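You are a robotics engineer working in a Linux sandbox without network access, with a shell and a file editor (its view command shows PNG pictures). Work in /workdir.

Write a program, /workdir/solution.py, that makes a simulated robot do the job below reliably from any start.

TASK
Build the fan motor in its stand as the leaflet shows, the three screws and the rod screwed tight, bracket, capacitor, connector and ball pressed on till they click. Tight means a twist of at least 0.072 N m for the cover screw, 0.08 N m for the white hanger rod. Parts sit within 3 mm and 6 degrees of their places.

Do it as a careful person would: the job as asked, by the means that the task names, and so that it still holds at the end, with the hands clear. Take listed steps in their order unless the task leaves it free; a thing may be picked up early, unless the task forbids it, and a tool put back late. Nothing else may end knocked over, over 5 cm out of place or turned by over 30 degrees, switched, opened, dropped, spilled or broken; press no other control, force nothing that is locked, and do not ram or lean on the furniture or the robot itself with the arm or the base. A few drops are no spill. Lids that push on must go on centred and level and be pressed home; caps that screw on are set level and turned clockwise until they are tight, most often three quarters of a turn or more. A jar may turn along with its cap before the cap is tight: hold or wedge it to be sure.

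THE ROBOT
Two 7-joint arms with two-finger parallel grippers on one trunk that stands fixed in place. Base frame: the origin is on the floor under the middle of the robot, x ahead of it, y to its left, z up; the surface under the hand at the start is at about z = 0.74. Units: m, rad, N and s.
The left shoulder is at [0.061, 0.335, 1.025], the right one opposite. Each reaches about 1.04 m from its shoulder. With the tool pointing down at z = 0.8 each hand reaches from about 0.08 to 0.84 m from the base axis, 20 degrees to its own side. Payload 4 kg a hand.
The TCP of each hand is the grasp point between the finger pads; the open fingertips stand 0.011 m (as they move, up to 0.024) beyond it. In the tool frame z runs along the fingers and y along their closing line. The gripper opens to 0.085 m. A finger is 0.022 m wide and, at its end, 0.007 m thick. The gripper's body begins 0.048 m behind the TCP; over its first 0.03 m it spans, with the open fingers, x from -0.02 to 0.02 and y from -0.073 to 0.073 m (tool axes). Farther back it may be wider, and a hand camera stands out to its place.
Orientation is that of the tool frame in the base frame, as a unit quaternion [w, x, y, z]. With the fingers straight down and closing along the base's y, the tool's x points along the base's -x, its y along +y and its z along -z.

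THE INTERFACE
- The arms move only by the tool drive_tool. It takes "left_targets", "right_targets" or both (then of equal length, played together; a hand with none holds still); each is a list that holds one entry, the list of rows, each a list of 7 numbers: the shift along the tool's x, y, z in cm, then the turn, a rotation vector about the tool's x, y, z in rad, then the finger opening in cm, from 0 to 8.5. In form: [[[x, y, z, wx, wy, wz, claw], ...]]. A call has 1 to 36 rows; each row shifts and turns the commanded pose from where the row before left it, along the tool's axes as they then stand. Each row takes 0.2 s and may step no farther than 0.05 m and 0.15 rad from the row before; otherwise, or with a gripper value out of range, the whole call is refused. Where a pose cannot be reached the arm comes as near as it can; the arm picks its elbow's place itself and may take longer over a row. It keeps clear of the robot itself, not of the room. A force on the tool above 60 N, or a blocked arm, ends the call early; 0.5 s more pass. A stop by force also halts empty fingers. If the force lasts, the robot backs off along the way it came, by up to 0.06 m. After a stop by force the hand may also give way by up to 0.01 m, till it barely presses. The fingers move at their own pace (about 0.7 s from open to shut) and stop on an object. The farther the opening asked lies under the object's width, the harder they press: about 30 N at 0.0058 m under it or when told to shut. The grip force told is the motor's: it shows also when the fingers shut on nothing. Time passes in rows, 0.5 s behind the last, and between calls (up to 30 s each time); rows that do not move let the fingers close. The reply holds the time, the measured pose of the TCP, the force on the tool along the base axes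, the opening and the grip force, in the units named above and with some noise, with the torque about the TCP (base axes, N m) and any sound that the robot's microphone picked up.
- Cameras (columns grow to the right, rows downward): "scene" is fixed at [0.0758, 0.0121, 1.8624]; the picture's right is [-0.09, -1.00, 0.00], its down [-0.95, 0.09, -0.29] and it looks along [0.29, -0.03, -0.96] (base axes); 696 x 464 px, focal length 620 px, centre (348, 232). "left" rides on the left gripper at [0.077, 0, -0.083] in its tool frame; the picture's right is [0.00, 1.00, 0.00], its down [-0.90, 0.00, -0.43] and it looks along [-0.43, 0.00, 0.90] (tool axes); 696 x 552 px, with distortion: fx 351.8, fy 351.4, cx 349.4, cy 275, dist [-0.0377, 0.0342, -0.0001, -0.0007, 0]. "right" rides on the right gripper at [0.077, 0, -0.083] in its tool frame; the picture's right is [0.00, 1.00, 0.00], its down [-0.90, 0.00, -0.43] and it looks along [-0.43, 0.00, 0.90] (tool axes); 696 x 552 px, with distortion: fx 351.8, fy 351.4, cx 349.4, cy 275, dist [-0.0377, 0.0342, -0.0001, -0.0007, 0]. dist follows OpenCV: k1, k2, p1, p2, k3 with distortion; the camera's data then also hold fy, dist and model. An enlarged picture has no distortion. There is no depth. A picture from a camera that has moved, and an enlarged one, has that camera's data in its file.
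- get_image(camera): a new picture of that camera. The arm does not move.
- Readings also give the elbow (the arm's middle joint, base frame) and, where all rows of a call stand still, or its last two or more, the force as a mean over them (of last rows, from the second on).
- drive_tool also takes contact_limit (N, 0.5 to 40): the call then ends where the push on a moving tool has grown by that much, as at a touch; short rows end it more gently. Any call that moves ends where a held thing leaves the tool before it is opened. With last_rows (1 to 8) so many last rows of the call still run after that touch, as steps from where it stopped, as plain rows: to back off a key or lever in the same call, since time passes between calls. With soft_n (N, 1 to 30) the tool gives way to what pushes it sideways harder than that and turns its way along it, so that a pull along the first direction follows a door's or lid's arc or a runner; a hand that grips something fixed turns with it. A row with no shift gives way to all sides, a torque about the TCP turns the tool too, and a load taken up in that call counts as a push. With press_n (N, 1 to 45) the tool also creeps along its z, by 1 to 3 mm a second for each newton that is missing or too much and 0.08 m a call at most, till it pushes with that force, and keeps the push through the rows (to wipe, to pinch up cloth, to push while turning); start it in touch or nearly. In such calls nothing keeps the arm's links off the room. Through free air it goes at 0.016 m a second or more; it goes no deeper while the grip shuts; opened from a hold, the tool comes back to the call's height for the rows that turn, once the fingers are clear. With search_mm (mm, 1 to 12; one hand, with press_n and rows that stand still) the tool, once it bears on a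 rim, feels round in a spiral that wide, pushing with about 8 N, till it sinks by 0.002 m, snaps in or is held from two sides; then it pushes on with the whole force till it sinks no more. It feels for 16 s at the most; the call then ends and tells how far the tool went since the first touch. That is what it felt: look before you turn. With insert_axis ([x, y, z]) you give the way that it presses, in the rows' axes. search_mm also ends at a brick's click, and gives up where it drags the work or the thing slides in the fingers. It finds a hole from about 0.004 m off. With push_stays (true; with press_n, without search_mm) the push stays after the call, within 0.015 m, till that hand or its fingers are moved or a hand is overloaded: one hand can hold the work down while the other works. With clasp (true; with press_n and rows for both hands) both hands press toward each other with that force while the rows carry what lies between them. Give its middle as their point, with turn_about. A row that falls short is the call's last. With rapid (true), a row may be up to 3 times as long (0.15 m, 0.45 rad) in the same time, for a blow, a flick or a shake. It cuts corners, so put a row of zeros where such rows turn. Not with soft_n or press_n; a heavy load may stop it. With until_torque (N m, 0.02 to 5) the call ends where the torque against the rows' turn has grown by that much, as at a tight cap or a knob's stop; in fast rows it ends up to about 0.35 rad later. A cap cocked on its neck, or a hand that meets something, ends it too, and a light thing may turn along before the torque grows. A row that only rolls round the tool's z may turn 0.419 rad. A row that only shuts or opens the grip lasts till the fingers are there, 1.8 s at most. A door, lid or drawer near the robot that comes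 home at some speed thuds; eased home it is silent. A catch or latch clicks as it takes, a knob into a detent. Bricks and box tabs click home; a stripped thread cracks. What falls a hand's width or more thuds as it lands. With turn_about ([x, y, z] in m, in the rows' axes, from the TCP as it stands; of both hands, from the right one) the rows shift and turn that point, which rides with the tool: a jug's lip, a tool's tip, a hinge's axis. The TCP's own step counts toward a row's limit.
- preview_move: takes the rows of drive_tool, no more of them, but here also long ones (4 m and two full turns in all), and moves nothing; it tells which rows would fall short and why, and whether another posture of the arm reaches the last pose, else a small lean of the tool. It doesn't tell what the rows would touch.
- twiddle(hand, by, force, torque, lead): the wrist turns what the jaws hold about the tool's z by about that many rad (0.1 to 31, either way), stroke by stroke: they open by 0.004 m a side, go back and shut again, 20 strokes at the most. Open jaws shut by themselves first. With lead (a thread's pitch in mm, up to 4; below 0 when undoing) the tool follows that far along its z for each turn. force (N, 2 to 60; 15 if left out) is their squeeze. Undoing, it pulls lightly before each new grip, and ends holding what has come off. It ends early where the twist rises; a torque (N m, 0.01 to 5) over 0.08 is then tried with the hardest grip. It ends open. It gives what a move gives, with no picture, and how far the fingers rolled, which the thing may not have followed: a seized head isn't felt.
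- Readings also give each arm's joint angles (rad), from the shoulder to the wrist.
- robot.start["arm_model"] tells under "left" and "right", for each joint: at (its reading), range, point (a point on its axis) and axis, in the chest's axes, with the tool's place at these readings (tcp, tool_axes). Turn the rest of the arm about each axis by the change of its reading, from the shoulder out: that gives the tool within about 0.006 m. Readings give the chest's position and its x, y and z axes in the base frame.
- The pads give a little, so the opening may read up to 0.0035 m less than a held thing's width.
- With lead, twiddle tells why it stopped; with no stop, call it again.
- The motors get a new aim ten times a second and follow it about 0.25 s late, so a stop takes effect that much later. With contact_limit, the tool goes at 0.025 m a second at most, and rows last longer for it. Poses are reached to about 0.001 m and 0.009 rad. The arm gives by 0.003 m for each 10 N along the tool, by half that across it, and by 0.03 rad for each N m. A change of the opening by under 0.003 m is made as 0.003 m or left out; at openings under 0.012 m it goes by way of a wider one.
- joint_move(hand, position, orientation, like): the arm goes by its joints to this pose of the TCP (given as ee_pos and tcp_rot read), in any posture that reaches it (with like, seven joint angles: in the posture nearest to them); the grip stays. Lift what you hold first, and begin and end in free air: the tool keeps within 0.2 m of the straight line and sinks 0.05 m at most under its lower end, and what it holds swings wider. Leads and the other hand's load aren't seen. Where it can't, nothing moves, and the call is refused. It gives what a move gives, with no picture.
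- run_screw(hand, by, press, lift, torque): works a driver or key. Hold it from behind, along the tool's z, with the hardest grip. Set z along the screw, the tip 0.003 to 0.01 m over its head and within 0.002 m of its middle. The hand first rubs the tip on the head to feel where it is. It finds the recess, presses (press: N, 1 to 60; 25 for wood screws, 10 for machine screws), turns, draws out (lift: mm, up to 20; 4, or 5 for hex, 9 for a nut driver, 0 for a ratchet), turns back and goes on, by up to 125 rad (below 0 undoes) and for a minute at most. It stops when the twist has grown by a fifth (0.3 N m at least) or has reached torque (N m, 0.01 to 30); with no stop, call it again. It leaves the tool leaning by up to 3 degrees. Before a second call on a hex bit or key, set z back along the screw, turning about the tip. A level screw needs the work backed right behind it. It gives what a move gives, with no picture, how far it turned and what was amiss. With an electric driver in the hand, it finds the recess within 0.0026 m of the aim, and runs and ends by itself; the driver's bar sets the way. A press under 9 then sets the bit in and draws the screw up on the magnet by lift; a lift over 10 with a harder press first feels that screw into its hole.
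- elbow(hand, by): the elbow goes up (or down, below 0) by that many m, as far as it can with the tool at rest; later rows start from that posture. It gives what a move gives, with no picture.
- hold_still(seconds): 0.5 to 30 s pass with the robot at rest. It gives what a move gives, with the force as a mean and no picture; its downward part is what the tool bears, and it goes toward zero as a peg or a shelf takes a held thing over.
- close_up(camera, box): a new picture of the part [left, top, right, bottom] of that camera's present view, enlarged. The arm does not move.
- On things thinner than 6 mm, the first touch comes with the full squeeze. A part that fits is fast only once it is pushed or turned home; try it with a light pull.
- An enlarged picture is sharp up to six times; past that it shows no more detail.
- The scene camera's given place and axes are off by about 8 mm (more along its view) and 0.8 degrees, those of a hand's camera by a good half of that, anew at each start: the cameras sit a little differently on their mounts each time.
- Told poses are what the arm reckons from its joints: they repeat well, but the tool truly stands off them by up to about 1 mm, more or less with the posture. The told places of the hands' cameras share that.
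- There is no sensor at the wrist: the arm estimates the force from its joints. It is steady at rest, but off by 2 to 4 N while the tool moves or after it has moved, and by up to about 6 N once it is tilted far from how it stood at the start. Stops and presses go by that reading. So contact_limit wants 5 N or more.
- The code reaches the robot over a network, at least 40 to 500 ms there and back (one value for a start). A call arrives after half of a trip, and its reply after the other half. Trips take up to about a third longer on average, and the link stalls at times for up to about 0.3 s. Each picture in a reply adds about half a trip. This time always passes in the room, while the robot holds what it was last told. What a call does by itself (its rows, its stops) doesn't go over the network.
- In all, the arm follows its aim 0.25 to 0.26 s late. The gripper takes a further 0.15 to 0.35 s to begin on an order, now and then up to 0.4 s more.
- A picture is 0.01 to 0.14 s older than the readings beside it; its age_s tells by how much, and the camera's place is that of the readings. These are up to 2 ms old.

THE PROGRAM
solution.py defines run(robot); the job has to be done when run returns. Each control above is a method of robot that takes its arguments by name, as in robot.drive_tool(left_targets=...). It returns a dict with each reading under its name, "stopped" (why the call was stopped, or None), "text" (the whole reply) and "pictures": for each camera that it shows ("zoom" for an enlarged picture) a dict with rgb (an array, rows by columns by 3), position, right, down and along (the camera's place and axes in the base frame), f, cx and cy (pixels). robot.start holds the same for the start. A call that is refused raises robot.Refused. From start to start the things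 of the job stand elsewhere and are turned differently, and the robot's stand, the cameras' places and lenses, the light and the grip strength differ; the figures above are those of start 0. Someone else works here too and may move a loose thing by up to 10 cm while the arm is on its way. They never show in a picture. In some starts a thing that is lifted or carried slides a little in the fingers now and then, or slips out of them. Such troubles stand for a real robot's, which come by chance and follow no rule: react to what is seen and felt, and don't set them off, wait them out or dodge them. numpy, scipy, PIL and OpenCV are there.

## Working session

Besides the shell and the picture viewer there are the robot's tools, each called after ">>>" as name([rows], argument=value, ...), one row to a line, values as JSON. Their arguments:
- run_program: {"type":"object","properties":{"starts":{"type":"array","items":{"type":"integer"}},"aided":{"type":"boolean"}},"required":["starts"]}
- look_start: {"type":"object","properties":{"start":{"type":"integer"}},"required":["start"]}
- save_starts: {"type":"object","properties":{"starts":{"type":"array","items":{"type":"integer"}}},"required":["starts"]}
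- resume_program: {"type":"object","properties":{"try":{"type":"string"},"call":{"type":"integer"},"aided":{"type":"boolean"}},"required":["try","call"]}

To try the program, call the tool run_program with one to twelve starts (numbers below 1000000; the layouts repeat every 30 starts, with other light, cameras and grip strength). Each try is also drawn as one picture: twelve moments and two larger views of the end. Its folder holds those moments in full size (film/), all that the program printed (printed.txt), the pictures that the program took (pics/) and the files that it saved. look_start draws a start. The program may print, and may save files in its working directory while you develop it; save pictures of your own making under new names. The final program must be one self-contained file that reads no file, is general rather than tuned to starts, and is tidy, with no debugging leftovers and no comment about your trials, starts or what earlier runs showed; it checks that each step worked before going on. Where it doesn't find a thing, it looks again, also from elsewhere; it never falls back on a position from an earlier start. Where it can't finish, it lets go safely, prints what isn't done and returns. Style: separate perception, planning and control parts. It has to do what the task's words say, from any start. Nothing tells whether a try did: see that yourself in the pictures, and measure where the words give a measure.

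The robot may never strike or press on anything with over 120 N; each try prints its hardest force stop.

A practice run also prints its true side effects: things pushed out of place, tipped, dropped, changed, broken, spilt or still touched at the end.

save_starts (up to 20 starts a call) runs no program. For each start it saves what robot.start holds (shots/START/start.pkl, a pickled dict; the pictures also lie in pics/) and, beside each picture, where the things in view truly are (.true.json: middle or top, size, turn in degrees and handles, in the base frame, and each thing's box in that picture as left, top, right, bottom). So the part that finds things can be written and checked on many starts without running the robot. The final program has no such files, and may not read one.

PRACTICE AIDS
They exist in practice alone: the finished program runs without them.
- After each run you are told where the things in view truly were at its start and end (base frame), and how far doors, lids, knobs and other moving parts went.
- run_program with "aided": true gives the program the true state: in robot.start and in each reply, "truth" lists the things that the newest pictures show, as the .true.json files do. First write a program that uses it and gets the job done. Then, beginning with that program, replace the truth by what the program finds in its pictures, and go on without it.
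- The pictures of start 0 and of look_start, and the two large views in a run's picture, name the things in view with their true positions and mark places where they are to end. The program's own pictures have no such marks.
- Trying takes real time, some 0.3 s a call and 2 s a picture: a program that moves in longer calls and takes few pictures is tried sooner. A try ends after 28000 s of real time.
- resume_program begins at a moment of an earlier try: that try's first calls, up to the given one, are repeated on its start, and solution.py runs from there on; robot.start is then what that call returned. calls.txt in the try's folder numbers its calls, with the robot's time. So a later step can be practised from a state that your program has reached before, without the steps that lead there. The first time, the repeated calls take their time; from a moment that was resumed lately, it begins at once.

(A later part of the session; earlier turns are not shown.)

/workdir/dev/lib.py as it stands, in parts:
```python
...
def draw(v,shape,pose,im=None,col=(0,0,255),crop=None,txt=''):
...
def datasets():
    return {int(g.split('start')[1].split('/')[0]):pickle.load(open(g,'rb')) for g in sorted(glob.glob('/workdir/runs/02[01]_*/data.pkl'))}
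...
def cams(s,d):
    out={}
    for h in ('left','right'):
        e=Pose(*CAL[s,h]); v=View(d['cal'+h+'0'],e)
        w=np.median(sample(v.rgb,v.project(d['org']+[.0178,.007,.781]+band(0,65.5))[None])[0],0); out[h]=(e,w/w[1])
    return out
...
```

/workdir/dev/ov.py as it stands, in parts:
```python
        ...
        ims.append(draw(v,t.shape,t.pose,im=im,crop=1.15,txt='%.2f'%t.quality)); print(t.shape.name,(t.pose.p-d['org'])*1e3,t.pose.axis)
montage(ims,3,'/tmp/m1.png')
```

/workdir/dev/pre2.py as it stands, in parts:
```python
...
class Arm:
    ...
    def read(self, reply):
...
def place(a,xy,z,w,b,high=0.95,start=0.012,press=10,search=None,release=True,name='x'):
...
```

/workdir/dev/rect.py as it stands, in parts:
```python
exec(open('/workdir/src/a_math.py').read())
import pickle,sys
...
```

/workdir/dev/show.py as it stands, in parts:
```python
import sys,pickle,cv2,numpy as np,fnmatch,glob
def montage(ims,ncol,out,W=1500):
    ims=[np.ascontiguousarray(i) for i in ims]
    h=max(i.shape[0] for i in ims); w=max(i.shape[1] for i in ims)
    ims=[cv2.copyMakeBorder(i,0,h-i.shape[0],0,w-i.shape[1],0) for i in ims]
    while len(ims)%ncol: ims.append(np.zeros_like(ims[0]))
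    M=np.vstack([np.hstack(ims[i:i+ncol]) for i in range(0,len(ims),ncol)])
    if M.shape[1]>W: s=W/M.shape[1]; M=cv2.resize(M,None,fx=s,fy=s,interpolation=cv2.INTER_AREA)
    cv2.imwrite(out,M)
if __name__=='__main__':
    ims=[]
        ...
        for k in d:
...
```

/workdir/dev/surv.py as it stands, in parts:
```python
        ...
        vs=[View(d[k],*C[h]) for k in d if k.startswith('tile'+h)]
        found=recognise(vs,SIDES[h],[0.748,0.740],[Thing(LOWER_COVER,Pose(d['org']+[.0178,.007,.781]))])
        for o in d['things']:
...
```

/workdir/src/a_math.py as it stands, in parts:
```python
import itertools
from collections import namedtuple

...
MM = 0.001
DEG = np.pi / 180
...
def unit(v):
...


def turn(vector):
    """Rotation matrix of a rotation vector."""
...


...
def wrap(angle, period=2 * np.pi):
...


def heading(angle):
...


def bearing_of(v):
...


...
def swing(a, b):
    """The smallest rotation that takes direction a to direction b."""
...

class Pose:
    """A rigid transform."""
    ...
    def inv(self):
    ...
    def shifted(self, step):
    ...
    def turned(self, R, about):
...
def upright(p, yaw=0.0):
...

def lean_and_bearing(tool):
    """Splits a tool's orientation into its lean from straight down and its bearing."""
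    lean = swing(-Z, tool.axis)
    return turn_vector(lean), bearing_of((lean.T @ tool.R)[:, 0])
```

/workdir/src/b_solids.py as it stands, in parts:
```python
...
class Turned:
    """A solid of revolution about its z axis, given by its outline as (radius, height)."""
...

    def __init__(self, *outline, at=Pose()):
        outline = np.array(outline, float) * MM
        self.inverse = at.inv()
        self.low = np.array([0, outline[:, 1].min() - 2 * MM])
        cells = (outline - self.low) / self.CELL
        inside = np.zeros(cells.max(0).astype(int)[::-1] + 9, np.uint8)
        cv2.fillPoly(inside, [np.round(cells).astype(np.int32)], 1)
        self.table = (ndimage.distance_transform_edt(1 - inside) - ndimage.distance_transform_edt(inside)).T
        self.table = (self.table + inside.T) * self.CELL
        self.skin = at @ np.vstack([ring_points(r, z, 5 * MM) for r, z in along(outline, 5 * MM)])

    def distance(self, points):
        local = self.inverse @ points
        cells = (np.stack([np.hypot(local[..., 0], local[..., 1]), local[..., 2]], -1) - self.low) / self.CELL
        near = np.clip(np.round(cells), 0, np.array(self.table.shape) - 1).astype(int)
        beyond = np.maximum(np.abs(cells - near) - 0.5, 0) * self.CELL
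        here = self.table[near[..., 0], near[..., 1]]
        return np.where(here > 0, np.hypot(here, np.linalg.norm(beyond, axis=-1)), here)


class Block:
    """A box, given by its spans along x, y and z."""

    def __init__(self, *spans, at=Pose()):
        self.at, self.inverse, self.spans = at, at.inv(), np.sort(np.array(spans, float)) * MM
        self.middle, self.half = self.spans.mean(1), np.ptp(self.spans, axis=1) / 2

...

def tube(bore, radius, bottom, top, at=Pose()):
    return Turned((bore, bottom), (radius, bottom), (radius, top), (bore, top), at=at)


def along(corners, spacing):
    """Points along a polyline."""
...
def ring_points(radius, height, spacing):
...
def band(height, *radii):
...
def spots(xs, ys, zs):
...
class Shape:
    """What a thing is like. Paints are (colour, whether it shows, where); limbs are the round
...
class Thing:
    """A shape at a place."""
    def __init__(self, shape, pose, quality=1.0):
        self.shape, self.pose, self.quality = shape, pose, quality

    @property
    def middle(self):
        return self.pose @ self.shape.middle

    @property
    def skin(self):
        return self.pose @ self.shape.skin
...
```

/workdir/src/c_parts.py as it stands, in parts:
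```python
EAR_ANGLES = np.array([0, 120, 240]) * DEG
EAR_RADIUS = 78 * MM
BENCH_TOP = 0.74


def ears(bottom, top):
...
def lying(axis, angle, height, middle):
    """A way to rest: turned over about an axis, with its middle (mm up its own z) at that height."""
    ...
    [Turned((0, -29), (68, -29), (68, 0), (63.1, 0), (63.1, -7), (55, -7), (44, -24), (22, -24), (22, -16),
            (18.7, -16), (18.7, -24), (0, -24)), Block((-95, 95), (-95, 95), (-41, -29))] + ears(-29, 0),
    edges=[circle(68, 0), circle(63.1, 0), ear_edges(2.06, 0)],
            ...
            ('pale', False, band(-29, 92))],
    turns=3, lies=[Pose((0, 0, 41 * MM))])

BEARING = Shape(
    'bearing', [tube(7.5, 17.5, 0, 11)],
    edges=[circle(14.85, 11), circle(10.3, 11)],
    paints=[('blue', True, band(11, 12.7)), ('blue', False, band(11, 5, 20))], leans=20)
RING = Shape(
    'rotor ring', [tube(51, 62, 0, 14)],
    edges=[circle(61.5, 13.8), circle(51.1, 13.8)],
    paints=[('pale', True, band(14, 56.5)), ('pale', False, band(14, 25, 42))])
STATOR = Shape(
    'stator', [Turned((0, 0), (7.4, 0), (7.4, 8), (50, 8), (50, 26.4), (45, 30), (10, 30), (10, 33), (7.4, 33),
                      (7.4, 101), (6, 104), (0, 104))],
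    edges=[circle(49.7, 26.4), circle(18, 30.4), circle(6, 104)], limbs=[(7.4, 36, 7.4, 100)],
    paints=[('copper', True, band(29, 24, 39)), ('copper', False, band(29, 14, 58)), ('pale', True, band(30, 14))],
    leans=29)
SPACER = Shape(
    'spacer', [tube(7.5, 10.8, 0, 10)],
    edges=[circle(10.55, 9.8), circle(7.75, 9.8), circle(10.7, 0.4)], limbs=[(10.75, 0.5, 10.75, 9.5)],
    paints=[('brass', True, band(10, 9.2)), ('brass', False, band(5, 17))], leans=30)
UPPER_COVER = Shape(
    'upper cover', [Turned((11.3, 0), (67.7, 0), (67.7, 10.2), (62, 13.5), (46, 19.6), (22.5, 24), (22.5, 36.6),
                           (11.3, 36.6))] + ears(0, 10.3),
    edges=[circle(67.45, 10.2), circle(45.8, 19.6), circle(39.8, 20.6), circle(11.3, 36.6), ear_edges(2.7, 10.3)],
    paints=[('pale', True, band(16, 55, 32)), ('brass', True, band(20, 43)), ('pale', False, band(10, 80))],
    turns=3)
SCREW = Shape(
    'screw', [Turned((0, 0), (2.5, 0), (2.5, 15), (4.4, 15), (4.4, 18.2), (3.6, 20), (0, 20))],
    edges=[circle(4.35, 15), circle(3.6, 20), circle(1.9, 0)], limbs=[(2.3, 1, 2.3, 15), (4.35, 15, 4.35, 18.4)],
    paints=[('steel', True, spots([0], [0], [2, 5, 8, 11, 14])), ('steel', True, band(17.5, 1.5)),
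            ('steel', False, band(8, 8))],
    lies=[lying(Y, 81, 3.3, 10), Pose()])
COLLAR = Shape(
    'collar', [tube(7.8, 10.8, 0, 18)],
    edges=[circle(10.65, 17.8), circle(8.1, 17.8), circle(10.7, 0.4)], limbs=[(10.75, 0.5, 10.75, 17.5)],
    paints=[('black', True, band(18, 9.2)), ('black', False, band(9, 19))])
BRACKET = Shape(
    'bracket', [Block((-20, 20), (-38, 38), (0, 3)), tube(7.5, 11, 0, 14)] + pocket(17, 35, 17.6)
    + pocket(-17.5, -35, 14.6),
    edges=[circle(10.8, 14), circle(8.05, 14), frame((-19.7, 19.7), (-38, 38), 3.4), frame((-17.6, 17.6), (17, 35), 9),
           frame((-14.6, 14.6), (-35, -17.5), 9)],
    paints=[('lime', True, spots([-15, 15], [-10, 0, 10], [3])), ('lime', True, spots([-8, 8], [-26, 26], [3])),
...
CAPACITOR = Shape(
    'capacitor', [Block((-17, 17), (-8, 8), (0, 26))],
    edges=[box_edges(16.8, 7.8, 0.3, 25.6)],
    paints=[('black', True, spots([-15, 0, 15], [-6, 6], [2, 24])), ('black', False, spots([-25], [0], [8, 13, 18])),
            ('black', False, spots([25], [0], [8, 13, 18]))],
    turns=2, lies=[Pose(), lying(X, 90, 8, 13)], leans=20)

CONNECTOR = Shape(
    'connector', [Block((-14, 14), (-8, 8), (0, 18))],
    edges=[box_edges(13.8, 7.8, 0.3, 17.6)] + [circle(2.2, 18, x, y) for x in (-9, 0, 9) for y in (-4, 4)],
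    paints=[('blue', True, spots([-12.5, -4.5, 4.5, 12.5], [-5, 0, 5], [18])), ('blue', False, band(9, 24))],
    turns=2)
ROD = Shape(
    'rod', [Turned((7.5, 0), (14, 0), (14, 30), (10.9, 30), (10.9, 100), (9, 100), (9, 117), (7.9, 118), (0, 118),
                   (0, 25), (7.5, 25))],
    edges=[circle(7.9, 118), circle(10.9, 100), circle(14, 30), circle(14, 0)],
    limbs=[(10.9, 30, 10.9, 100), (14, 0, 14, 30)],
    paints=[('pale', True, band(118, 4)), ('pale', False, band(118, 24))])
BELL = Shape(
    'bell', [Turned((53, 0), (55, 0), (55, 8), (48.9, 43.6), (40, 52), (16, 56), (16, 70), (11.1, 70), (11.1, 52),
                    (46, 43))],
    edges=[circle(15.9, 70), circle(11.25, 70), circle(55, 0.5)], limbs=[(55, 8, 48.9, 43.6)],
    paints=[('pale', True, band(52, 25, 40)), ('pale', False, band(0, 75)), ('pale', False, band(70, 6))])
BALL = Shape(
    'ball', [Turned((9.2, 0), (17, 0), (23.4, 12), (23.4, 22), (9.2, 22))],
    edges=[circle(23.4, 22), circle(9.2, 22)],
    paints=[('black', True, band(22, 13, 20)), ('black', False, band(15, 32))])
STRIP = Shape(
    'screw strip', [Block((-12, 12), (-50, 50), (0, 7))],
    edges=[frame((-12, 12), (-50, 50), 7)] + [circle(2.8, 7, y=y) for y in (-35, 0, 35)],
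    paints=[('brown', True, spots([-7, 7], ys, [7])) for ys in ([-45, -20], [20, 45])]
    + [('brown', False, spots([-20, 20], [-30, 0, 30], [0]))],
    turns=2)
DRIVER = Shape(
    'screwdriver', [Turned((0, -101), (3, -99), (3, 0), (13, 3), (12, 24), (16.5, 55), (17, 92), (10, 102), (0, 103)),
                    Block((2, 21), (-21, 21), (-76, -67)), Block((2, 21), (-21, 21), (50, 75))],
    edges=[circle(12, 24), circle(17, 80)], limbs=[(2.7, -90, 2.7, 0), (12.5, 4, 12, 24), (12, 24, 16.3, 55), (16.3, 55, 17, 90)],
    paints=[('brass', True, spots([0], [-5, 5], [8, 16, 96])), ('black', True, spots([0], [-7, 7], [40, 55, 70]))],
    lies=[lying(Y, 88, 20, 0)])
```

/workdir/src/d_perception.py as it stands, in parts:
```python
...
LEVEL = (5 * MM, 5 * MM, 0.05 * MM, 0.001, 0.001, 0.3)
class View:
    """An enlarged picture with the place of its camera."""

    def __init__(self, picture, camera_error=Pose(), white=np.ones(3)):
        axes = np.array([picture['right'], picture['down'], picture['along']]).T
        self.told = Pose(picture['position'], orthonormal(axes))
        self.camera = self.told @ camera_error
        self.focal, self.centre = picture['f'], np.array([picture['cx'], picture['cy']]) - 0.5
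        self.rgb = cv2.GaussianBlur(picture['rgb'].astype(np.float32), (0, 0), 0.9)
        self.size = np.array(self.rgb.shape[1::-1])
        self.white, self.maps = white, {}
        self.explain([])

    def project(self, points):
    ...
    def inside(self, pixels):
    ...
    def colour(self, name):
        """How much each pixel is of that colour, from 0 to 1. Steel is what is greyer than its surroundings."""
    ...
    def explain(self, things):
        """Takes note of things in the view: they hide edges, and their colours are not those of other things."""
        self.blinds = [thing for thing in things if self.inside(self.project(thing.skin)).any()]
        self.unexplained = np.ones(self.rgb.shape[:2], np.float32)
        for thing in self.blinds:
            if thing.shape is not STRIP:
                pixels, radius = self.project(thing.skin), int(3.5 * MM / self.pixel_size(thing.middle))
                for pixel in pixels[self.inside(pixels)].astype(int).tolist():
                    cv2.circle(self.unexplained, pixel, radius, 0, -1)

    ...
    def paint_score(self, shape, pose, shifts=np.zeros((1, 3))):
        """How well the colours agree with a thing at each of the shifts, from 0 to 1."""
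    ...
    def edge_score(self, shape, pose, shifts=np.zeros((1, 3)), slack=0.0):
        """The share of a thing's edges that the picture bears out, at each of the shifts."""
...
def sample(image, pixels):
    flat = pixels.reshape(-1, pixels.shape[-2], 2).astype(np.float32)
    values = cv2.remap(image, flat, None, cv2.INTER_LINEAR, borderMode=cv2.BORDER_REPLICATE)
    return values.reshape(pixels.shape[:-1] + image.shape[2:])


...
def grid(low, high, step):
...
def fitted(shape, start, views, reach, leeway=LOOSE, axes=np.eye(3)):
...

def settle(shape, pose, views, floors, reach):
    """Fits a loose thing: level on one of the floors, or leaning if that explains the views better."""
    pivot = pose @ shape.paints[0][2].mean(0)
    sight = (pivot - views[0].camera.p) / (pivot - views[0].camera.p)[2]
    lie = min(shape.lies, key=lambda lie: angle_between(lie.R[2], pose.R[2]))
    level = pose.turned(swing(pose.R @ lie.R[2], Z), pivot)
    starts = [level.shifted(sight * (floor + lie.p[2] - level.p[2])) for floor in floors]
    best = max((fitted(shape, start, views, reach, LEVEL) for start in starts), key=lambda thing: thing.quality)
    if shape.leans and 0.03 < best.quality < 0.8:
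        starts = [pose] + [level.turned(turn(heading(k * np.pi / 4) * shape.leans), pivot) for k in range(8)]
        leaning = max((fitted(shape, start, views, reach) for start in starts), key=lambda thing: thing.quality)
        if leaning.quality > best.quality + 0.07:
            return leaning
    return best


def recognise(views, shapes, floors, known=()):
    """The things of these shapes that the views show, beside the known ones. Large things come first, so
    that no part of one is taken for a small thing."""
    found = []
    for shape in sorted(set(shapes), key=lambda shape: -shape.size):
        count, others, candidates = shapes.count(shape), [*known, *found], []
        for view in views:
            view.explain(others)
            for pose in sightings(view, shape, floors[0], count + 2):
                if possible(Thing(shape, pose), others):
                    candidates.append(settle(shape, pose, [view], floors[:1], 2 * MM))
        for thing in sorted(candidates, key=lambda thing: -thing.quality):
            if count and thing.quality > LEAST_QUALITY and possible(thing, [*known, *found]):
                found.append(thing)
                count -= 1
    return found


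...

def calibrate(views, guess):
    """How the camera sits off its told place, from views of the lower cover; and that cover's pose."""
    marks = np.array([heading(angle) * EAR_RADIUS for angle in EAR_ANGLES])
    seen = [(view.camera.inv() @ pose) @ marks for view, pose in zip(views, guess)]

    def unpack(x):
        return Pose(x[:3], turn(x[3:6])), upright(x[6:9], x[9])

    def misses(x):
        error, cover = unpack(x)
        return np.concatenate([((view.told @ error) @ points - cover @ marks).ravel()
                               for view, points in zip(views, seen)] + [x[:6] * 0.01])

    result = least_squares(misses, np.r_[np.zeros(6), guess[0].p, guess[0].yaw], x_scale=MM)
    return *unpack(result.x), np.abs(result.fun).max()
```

```bash
cd /workdir; python3 - <<'E'
def sub(f,a,b):
    s=open(f).read(); assert a in s,a; open(f,'w').write(s.replace(a,b))
f='src/a_math.py'
sub(f,"import itertools\n","import functools\nimport itertools\n")
sub(f,'''def lean_and_bearing(tool):''','''def leaning(tool, towards, angle, about):
    """The tool leant over about a point, so that its wrist comes towards a bearing."""
    return tool.turned(turn(heading(towards + np.pi / 2) * angle), about)


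def lean_and_bearing(tool):''')
f='src/b_solids.py'
sub(f,"def __init__(self, *outline, at=Pose()):","def __init__(self, *outline, spacing=5):")
sub(f,"        self.inverse = at.inv()\n        self.low","        self.low")
sub(f,"self.skin = at @ np.vstack([ring_points(r, z, 5 * MM) for r, z in along(outline, 5 * MM)])","self.skin = np.vstack([ring_points(r, z, spacing * MM) for r, z in along(outline, spacing * MM)])")
sub(f,"""        local = self.inverse @ points
        cells = (np.stack([np.hypot(local[..., 0], local[..., 1]), local[..., 2]], -1) - self.low) / self.CELL""","""        cells = (np.stack([np.hypot(points[..., 0], points[..., 1]), points[..., 2]], -1) - self.low) / self.CELL""")
s=open(f).read()
a=s.index("    def __init__(self, *spans"); b=s.index("    def distance(self, points):\n        out")
s=s[:a]+'''    def __init__(self, *spans, at=Pose(), spacing=5):
        spans = np.sort(np.array(spans, float)) * MM
        self.inverse, self.middle, self.half = at.inv(), spans.mean(1), np.ptp(spans, axis=1) / 2
        counts = np.ceil(2 * self.half / (spacing * MM)).astype(int) + 1
        cells = np.stack(np.meshgrid(*(np.linspace(-1, 1, n) for n in counts)), -1).reshape(-1, 3)
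        self.skin = at @ (self.middle + self.half * cells[np.abs(cells).max(1) == 1])

'''+s[b:]
s=s.replace("def tube(bore, radius, bottom, top, at=Pose()):","def tube(bore, radius, bottom, top):").replace("(bore, top), at=at)","(bore, top))")
s=s.replace('''        self.shape, self.pose, self.quality = shape, pose, quality

    @property
    def middle(self):
        return self.pose @ self.shape.middle

    @property
    def skin(self):''','''        self.shape, self.pose, self.quality = shape, pose, quality
        self.middle = pose @ shape.middle

    @functools.cached_property
    def skin(self):''')
s+='''
    @functools.cached_property
    def lie(self):
        """The way to rest that it is nearest to."""
        if self.shape.turns:
            return max(self.shape.lies, key=lambda lie: lie.R[2] @ self.pose.R[2])
        return min(self.shape.lies, key=lambda lie: abs(lie.tilt - self.pose.tilt))

    @property
    def footing(self):
        """The frame in which it rests in that way: on the floor, if it does not lean."""
        up = self.pose.R[2]
        spin = 0 if self.shape.turns or self.lie.tilt < 0.1 else bearing_of(up) - bearing_of(self.lie.R[2])
        return self.pose @ upright((0, 0, 0), spin) @ self.lie.inv()
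'''
open(f,'w').write(s)

f='src/c_parts.py'
sub(f,"BENCH_TOP = 0.74\n","BENCH_TOP = 0.74            # roughly; the stand is felt for the true heights\nPLATE_HEIGHT, BOARD_HEIGHT, RIM_HEIGHT = 12 * MM, 8 * MM, 41 * MM\n")
sub(f,"lies=[Pose((0, 0, 41 * MM))])","lies=[Pose(Z * RIM_HEIGHT)])")
sub(f,"(0, -24)), Block((-95, 95), (-95, 95), (-41, -29))] + ears(-29, 0),","(0, -24)), Block((-95, 95), (-95, 95), (-41, -29))] + ears(-29, 0),")
sub(f,"turns=2, lies=[Pose(), lying(X, 90, 8, 13)], leans=20)","turns=2, lies=[Pose(), lying(X, 90, 8, 13)], leans=20)")
s=open(f).read().rstrip('\n')+'''

LEAFLET = Shape('leaflet', [Block((0, 60), (-215, 215), (0, 300), at=Pose(R=turn(Y * 25 * DEG)), spacing=20)])

FULL_OPENING = 85 * MM
CAMERA_ON_TOOL = Pose([0.077, 0, -0.083], np.array([[0, 1, 0], [-0.9028, 0, -0.43], [-0.43, 0, 0.9028]]).T)
WRIST = Turned((0, -360), (48, -360), (48, -76), (0, -76), spacing=25)
HAND_CAMERA = Block((30, 105), (-25, 25), (-125, -68), spacing=14)


def finger_length(opening):
    """How far the fingertips stand beyond the TCP."""
    return np.interp(opening / MM, [0, 14, 20, 30, 40, 55, 70, 85], [23.8, 24.1, 24, 23.4, 22.4, 19.9, 16.1, 11]) * MM


@functools.lru_cache(None)
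def gripper_shape(opening_mm):
    half, tip = opening_mm / 2, finger_length(opening_mm * MM) / MM
    span = max(64, half + 31)
    solids = [WRIST, HAND_CAMERA, Block((-20, 20), (-span, span), (-76, -48), spacing=14)]
    for side in (-1, 1):
        solids += [Block((-11, 11), (side * half, side * (half + 7.5)), (tip - 9, tip), spacing=3),
                   Block((-11, 11), (side * half, side * (half + 14.5)), (tip - 35, tip - 9), spacing=5.5),
                   Block((-20, 20), (side * (half + 6), side * (half + 31)), (tip - 58, tip - 35), spacing=10),
                   Block((-20, 20), (side * (half + 6), side * span), (-48, tip - 58), spacing=14)]
    return Shape('gripper', solids)


def gripper(tool, opening):
    return Thing(gripper_shape(round(opening / MM)), tool)
'''
open(f,'w').write(s)

f='src/d_perception.py'
s=open(f).read()
a=s.index('def settle('); b=s.index('def recognise(')
s=s[:a]+'''def settle(shape, pose, views, bench):
    """Fits a loose thing: level on a board or on the bare bench, or leaning if that explains the views better."""
    pivot, footing = pose @ shape.paints[0][2].mean(0), Thing(shape, pose).footing
    sight = (pivot - views[0].camera.p) / (pivot - views[0].camera.p)[2]
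    flatten = swing(footing.axis, Z)
    level, footing = pose.turned(flatten, pivot), footing.turned(flatten, pivot)
    around = (pose @ shape.middle) * [1, 1, 0] + ring_points(shape.size + 3 * MM, bench, 2 * MM)
    bare = sample(views[0].colour('green'), views[0].project(around)).mean()
    floors = [bench + BOARD_HEIGHT] * (bare < 0.9) + [bench] * (bare > 0.2)
    best = finest(fitted(shape, level.shifted(sight * (floor - footing.p[2])), views, 2 * MM, LEVEL) for floor in floors)
    if shape.leans and 0.03 < best.quality < (0.8 if bare > 0.1 else 0.45):
        starts = [pose] + [level.turned(turn(heading(k * np.pi / 4) * shape.leans), pivot) for k in range(8)]
        tilted = finest(fitted(shape, start, views, 2 * MM) for start in starts)
        if tilted.quality > best.quality + 0.07:
            return tilted
    return best


def finest(things):
    return max(things, key=lambda thing: thing.quality, default=None)


'''+s[b:]
s=s.replace("def recognise(views, shapes, floors, known=()):","def recognise(views, shapes, bench, known):")
s=s.replace("sightings(view, shape, floors[0], count + 2)","sightings(view, shape, bench + BOARD_HEIGHT, count + 2)")
s=s.replace("settle(shape, pose, [view], floors[:1], 2 * MM)","settle(shape, pose, [view], bench)")
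s=s.replace("def __init__(self, picture, camera_error=Pose(), white=np.ones(3)):","def __init__(self, picture, camera_error=Pose(), white=np.ones(3), hands=()):")
s=s.replace("self.white, self.maps = white, {}","self.white, self.hands, self.maps = white, hands, {}")
s=s.replace("self.blinds = [thing for thing in things if self.inside(self.project(thing.skin)).any()]","self.blinds = [thing for thing in [*things, *self.hands] if self.inside(self.project(thing.skin)).any()]")
s=s.replace("if thing.shape is not STRIP:","if thing.shape is not STRIP and thing not in self.hands:")
a=s.index('def calibrate(')
s=s[:a]+'''def right_way_up(thing, view):
    """The capacitor's larger line of print is the one nearer to its top."""
    if thing.shape is not CAPACITOR or thing.pose.tilt < 0.8:
        return thing
    face = spots(np.arange(-15, 15, 0.3), [8], np.arange(2, 24.1, 0.25))
    light = sample(view.rgb[..., 1], view.project(thing.pose @ face))
    ink = np.maximum(light - np.percentile(light, 75), 0)
    if ink @ (face[:, 2] - CAPACITOR.middle[2]) >= 0:
        return thing
    return Thing(CAPACITOR, thing.pose.turned(turn(thing.pose.R[:, 1] * np.pi), thing.middle), thing.quality)


class Ground:
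    """The top of the bench and of the boards near a thing: what does not show green is taken for a board."""

    def __init__(self, view, point, bench):
        self.bench, self.low = bench, point[:2] - 50 * MM
        cells = grid(self.low, self.low + 100 * MM, MM) + Z * (bench + BOARD_HEIGHT)
        bare = sample(view.colour('green'), view.project(cells)).reshape(101, 101) > 0.5
        self.gap = np.pad(ndimage.distance_transform_edt(ndimage.median_filter(bare, 3)), 1) * MM

    def distance(self, points):
        gap = self.gap[tuple(np.clip(np.round((points[:, :2] - self.low) / MM).astype(int) + 1, 0, 102).T)]
        above = points[:, 2] - self.bench - BOARD_HEIGHT
        return np.minimum(np.where(gap > 0, np.hypot(gap, np.maximum(above, 0)), above), above + BOARD_HEIGHT)


def find_stand(view, bench, near=None):
    """The lower cover, as a camera sees it that may sit some millimetres off its told place."""
    starts = [pose.shifted(unit(view.camera.p - pose.p) * depth * MM)
              for pose in sightings(view, LOWER_COVER, bench, 2, near) for depth in (-10, -5, 0, 5, 10)]
    stand = finest(fitted(LOWER_COVER, start, [view], 2.5 * MM) for start in starts)
    if stand is None or stand.quality < 0.4:
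        return None
    return stand.pose @ upright((0, 0, 0), wrap(stand.pose.yaw, EAR_ANGLES[1]) - stand.pose.yaw)


def calibrate(views, stands, rim=None):
    """How a camera sits off its told place, from where the lower cover seems to be in its views; and where
    that cover is. The height of the rim, if known, settles what the views leave open."""
    marks = np.array([heading(angle) * EAR_RADIUS for angle in EAR_ANGLES])
    seen = [(view.camera.inv() @ stand) @ marks for view, stand in zip(views, stands)]

    def unpack(x):
        return Pose(x[:3], turn(x[3:6])), upright([x[6], x[7], rim or x[8]], x[9])

    def misses(x):
        error, cover = unpack(x)
        return np.concatenate([((view.told @ error) @ points - cover @ marks).ravel()
                               for view, points in zip(views, seen)] + [x[:6] * 0.01])

    result = least_squares(misses, np.r_[np.zeros(6), stands[0].p, stands[0].yaw], x_scale=MM)
    return *unpack(result.x), np.abs(result.fun).max()


def white_of(view, stand):
    """The colour that white has in a camera's pictures, from the lower cover's rim."""
    rim = np.median(sample(view.rgb, view.project(stand @ band(0, 65.5))), 0)
    return rim / rim[1]
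'''
s=s.replace("""    flat = pixels.reshape(-1, pixels.shape[-2], 2).astype(np.float32)
    values = cv2.remap(image, flat, None, cv2.INTER_LINEAR, borderMode=cv2.BORDER_REPLICATE)
    return values.reshape(pixels.shape[:-1] + image.shape[2:])""","""    flat = np.float32(pixels).reshape(-1, 2)
    rows = np.resize(flat, (len(flat) // 1024 + 1, 1024, 2))
    values = cv2.remap(image, rows, None, cv2.INTER_LINEAR, borderMode=cv2.BORDER_REPLICATE)
    return values.reshape(-1, *image.shape[2:])[:len(flat)].reshape(pixels.shape[:-1] + image.shape[2:])""")
open(f,'w').write(s)
E
sed -i 's/\[0.748,0.740\],\[Thing/0.740,[Thing/' dev/surv.py
cat > /tmp/t.py <<'E'
exec(open('/workdir/dev/lib.py').read())
import cProfile,pstats
D=datasets()
for s in (2,3,7,10,11,14,22,6):
    d=D[s]; C=cams(s,d)
    for i,o in enumerate(d['things']):
        if 'capacitor' in o['name'] and f'capacitor{i}b' in d:
            v=View(d[f'capacitor{i}b'],*C['right']); c=np.array(o['centre'])
            t=finest(settle(CAPACITOR,p,[v],.74) for p in sightings(v,CAPACITOR,.748,2,(c,15*MM))); t=right_way_up(t,v)
            face = spots(np.arange(-15, 15, 0.3), [8], np.arange(2, 24.1, 0.25)); light = sample(v.rgb[..., 1], v.project(t.pose @ face)); ink = np.maximum(light - np.percentile(light, 75), 0)
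            print(s,'q%.2f'%t.quality,t.pose.axis,o['yaw'],o['tilt'],'ink %.1f'%(ink@(face[:,2]-.013)/ink.sum()*1e3))
    st=find_stand(View(d['wide']),.74); print('   stand',(st.p-d['org'])*1e3,st.yaw/DEG)
d=D[2]; C=cams(2,d)
vs=[View(d[k],*C[d[k]['hand']]) for k in d if k.startswith('tile')]
pr=cProfile.Profile(); pr.enable()
f=recognise(vs,[BEARING,BEARING,RING,STATOR,SPACER,UPPER_COVER]+[SCREW]*3+[COLLAR,BRACKET,CAPACITOR,CONNECTOR,ROD,BELL,BALL,STRIP,DRIVER],.74,[Thing(LOWER_COVER,Pose(d['org']+[.0178,.007,.781]))])
pr.disable(); print([(t.shape.name,round(float(t.quality),2)) for t in f])
pstats.Stats(pr).sort_stats('cumtime').print_stats(22)
E
OMP_NUM_THREADS=1 OPENBLAS_NUM_THREADS=1 python3 /tmp/t.py 2>&1 | cut -c1-400 | grep -v '^$'
```

```text
Traceback (most recent call last):
  File "/tmp/t.py", line 9, in <module>
    t=finest(settle(CAPACITOR,p,[v],.74) for p in sightings(v,CAPACITOR,.748,2,(c,15*MM))); t=right_way_up(t,v)
  File "/workdir/src/d_perception.py", line 233, in finest
    return max(things, key=lambda thing: thing.quality, default=None)
  File "/tmp/t.py", line 9, in <genexpr>
    t=finest(settle(CAPACITOR,p,[v],.74) for p in sightings(v,CAPACITOR,.748,2,(c,15*MM))); t=right_way_up(t,v)
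             ~~~~~~^^^^^^^^^^^^^^^^^^^^^
  File "/workdir/src/d_perception.py", line 222, in settle
    floors = [bench + BOARD_HEIGHT] * (bare < 0.9) + [bench] * (bare > 0.2)
             ~~~~~~~~~~~~~~~~~~~~~~~^~~~~~~~~~~~~~
TypeError: can't multiply sequence by non-int of type 'numpy.bool'
```

```bash
cd /workdir; sed -i "s/    bare = sample(views\[0\].colour('green'), views\[0\].project(around)).mean()/    bare = float(sample(views[0].colour('green'), views[0].project(around)).mean())/" src/d_perception.py
OMP_NUM_THREADS=1 OPENBLAS_NUM_THREADS=1 python3 /tmp/t.py 2>&1 | cut -c1-400 | grep -v '^$' | sed 's#/workdir/src/##'
```

```text
2 q0.74 [ 0.08 -1.   -0.  ] 84.0 90 ink 0.3
Traceback (most recent call last):
  File "/tmp/t.py", line 12, in <module>
    st=find_stand(View(d['wide']),.74); print('   stand',(st.p-d['org'])*1e3,st.yaw/DEG)
                                                          ^^^^
AttributeError: 'NoneType' object has no attribute 'p'
```

```bash
cd /workdir; cat > /tmp/t2.py <<'E'
exec(open('/workdir/dev/lib.py').read())
D=datasets(); ims=[]
for s in (2,3,7,10,11,14,22,6):
    d=D[s]; C=cams(s,d)
    for i,o in enumerate(d['things']):
        if 'capacitor' in o['name'] and f'capacitor{i}b' in d:
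            v=View(d[f'capacitor{i}b'],*C['right']); c=np.array(o['centre'])
            t=finest(settle(CAPACITOR,p,[v],.74) for p in sightings(v,CAPACITOR,.748,2,(c,15*MM)))
            xs,zs=np.meshgrid(np.arange(17,-17,-.12),np.arange(26,0,-.12)); P=np.stack([xs,xs*0+8,zs],-1)*MM
            im=sample(v.rgb,v.project(t.pose@P))[:,:,::-1].astype(np.uint8).copy(); cv2.putText(im,'%d %.0f %.0f'%(s,o['yaw'],bearing_of(t.pose.axis)/DEG),(2,14),0,.5,(0,255,255),1); ims.append(im)
row=np.vstack([np.hstack(ims[:4]),np.hstack(ims[4:8])])
W=[]
for s in (2,8):
    v=View(D[s]['wide']); im=np.ascontiguousarray(v.rgb[:,:,::-1]).astype(np.uint8)
    for p in sightings(v,LOWER_COVER,.74,2): im=draw(v,LOWER_COVER,p,im); print(s,(p.p-D[s]['org'])*1e3,v.paint_score(LOWER_COVER,p),v.edge_score(LOWER_COVER,p),fitted(LOWER_COVER,p,[v],2.5*MM).quality)
    W.append(cv2.resize(im,(row.shape[1]//2,450)))
cv2.imwrite('/tmp/m1.png',np.vstack([row,np.hstack(W)]))
E
python3 /tmp/t2.py
```

```text
2 [ 68.84 246.03 781.  ] [0.49] [0.09] 0.06892804168855259
2 [-227.87  417.87  781.  ] [0.35] [0.08] 0.05070702195515781
8 [ 21.92   8.65 781.  ] [0.36] [0.7] 0.5119088384789533
```

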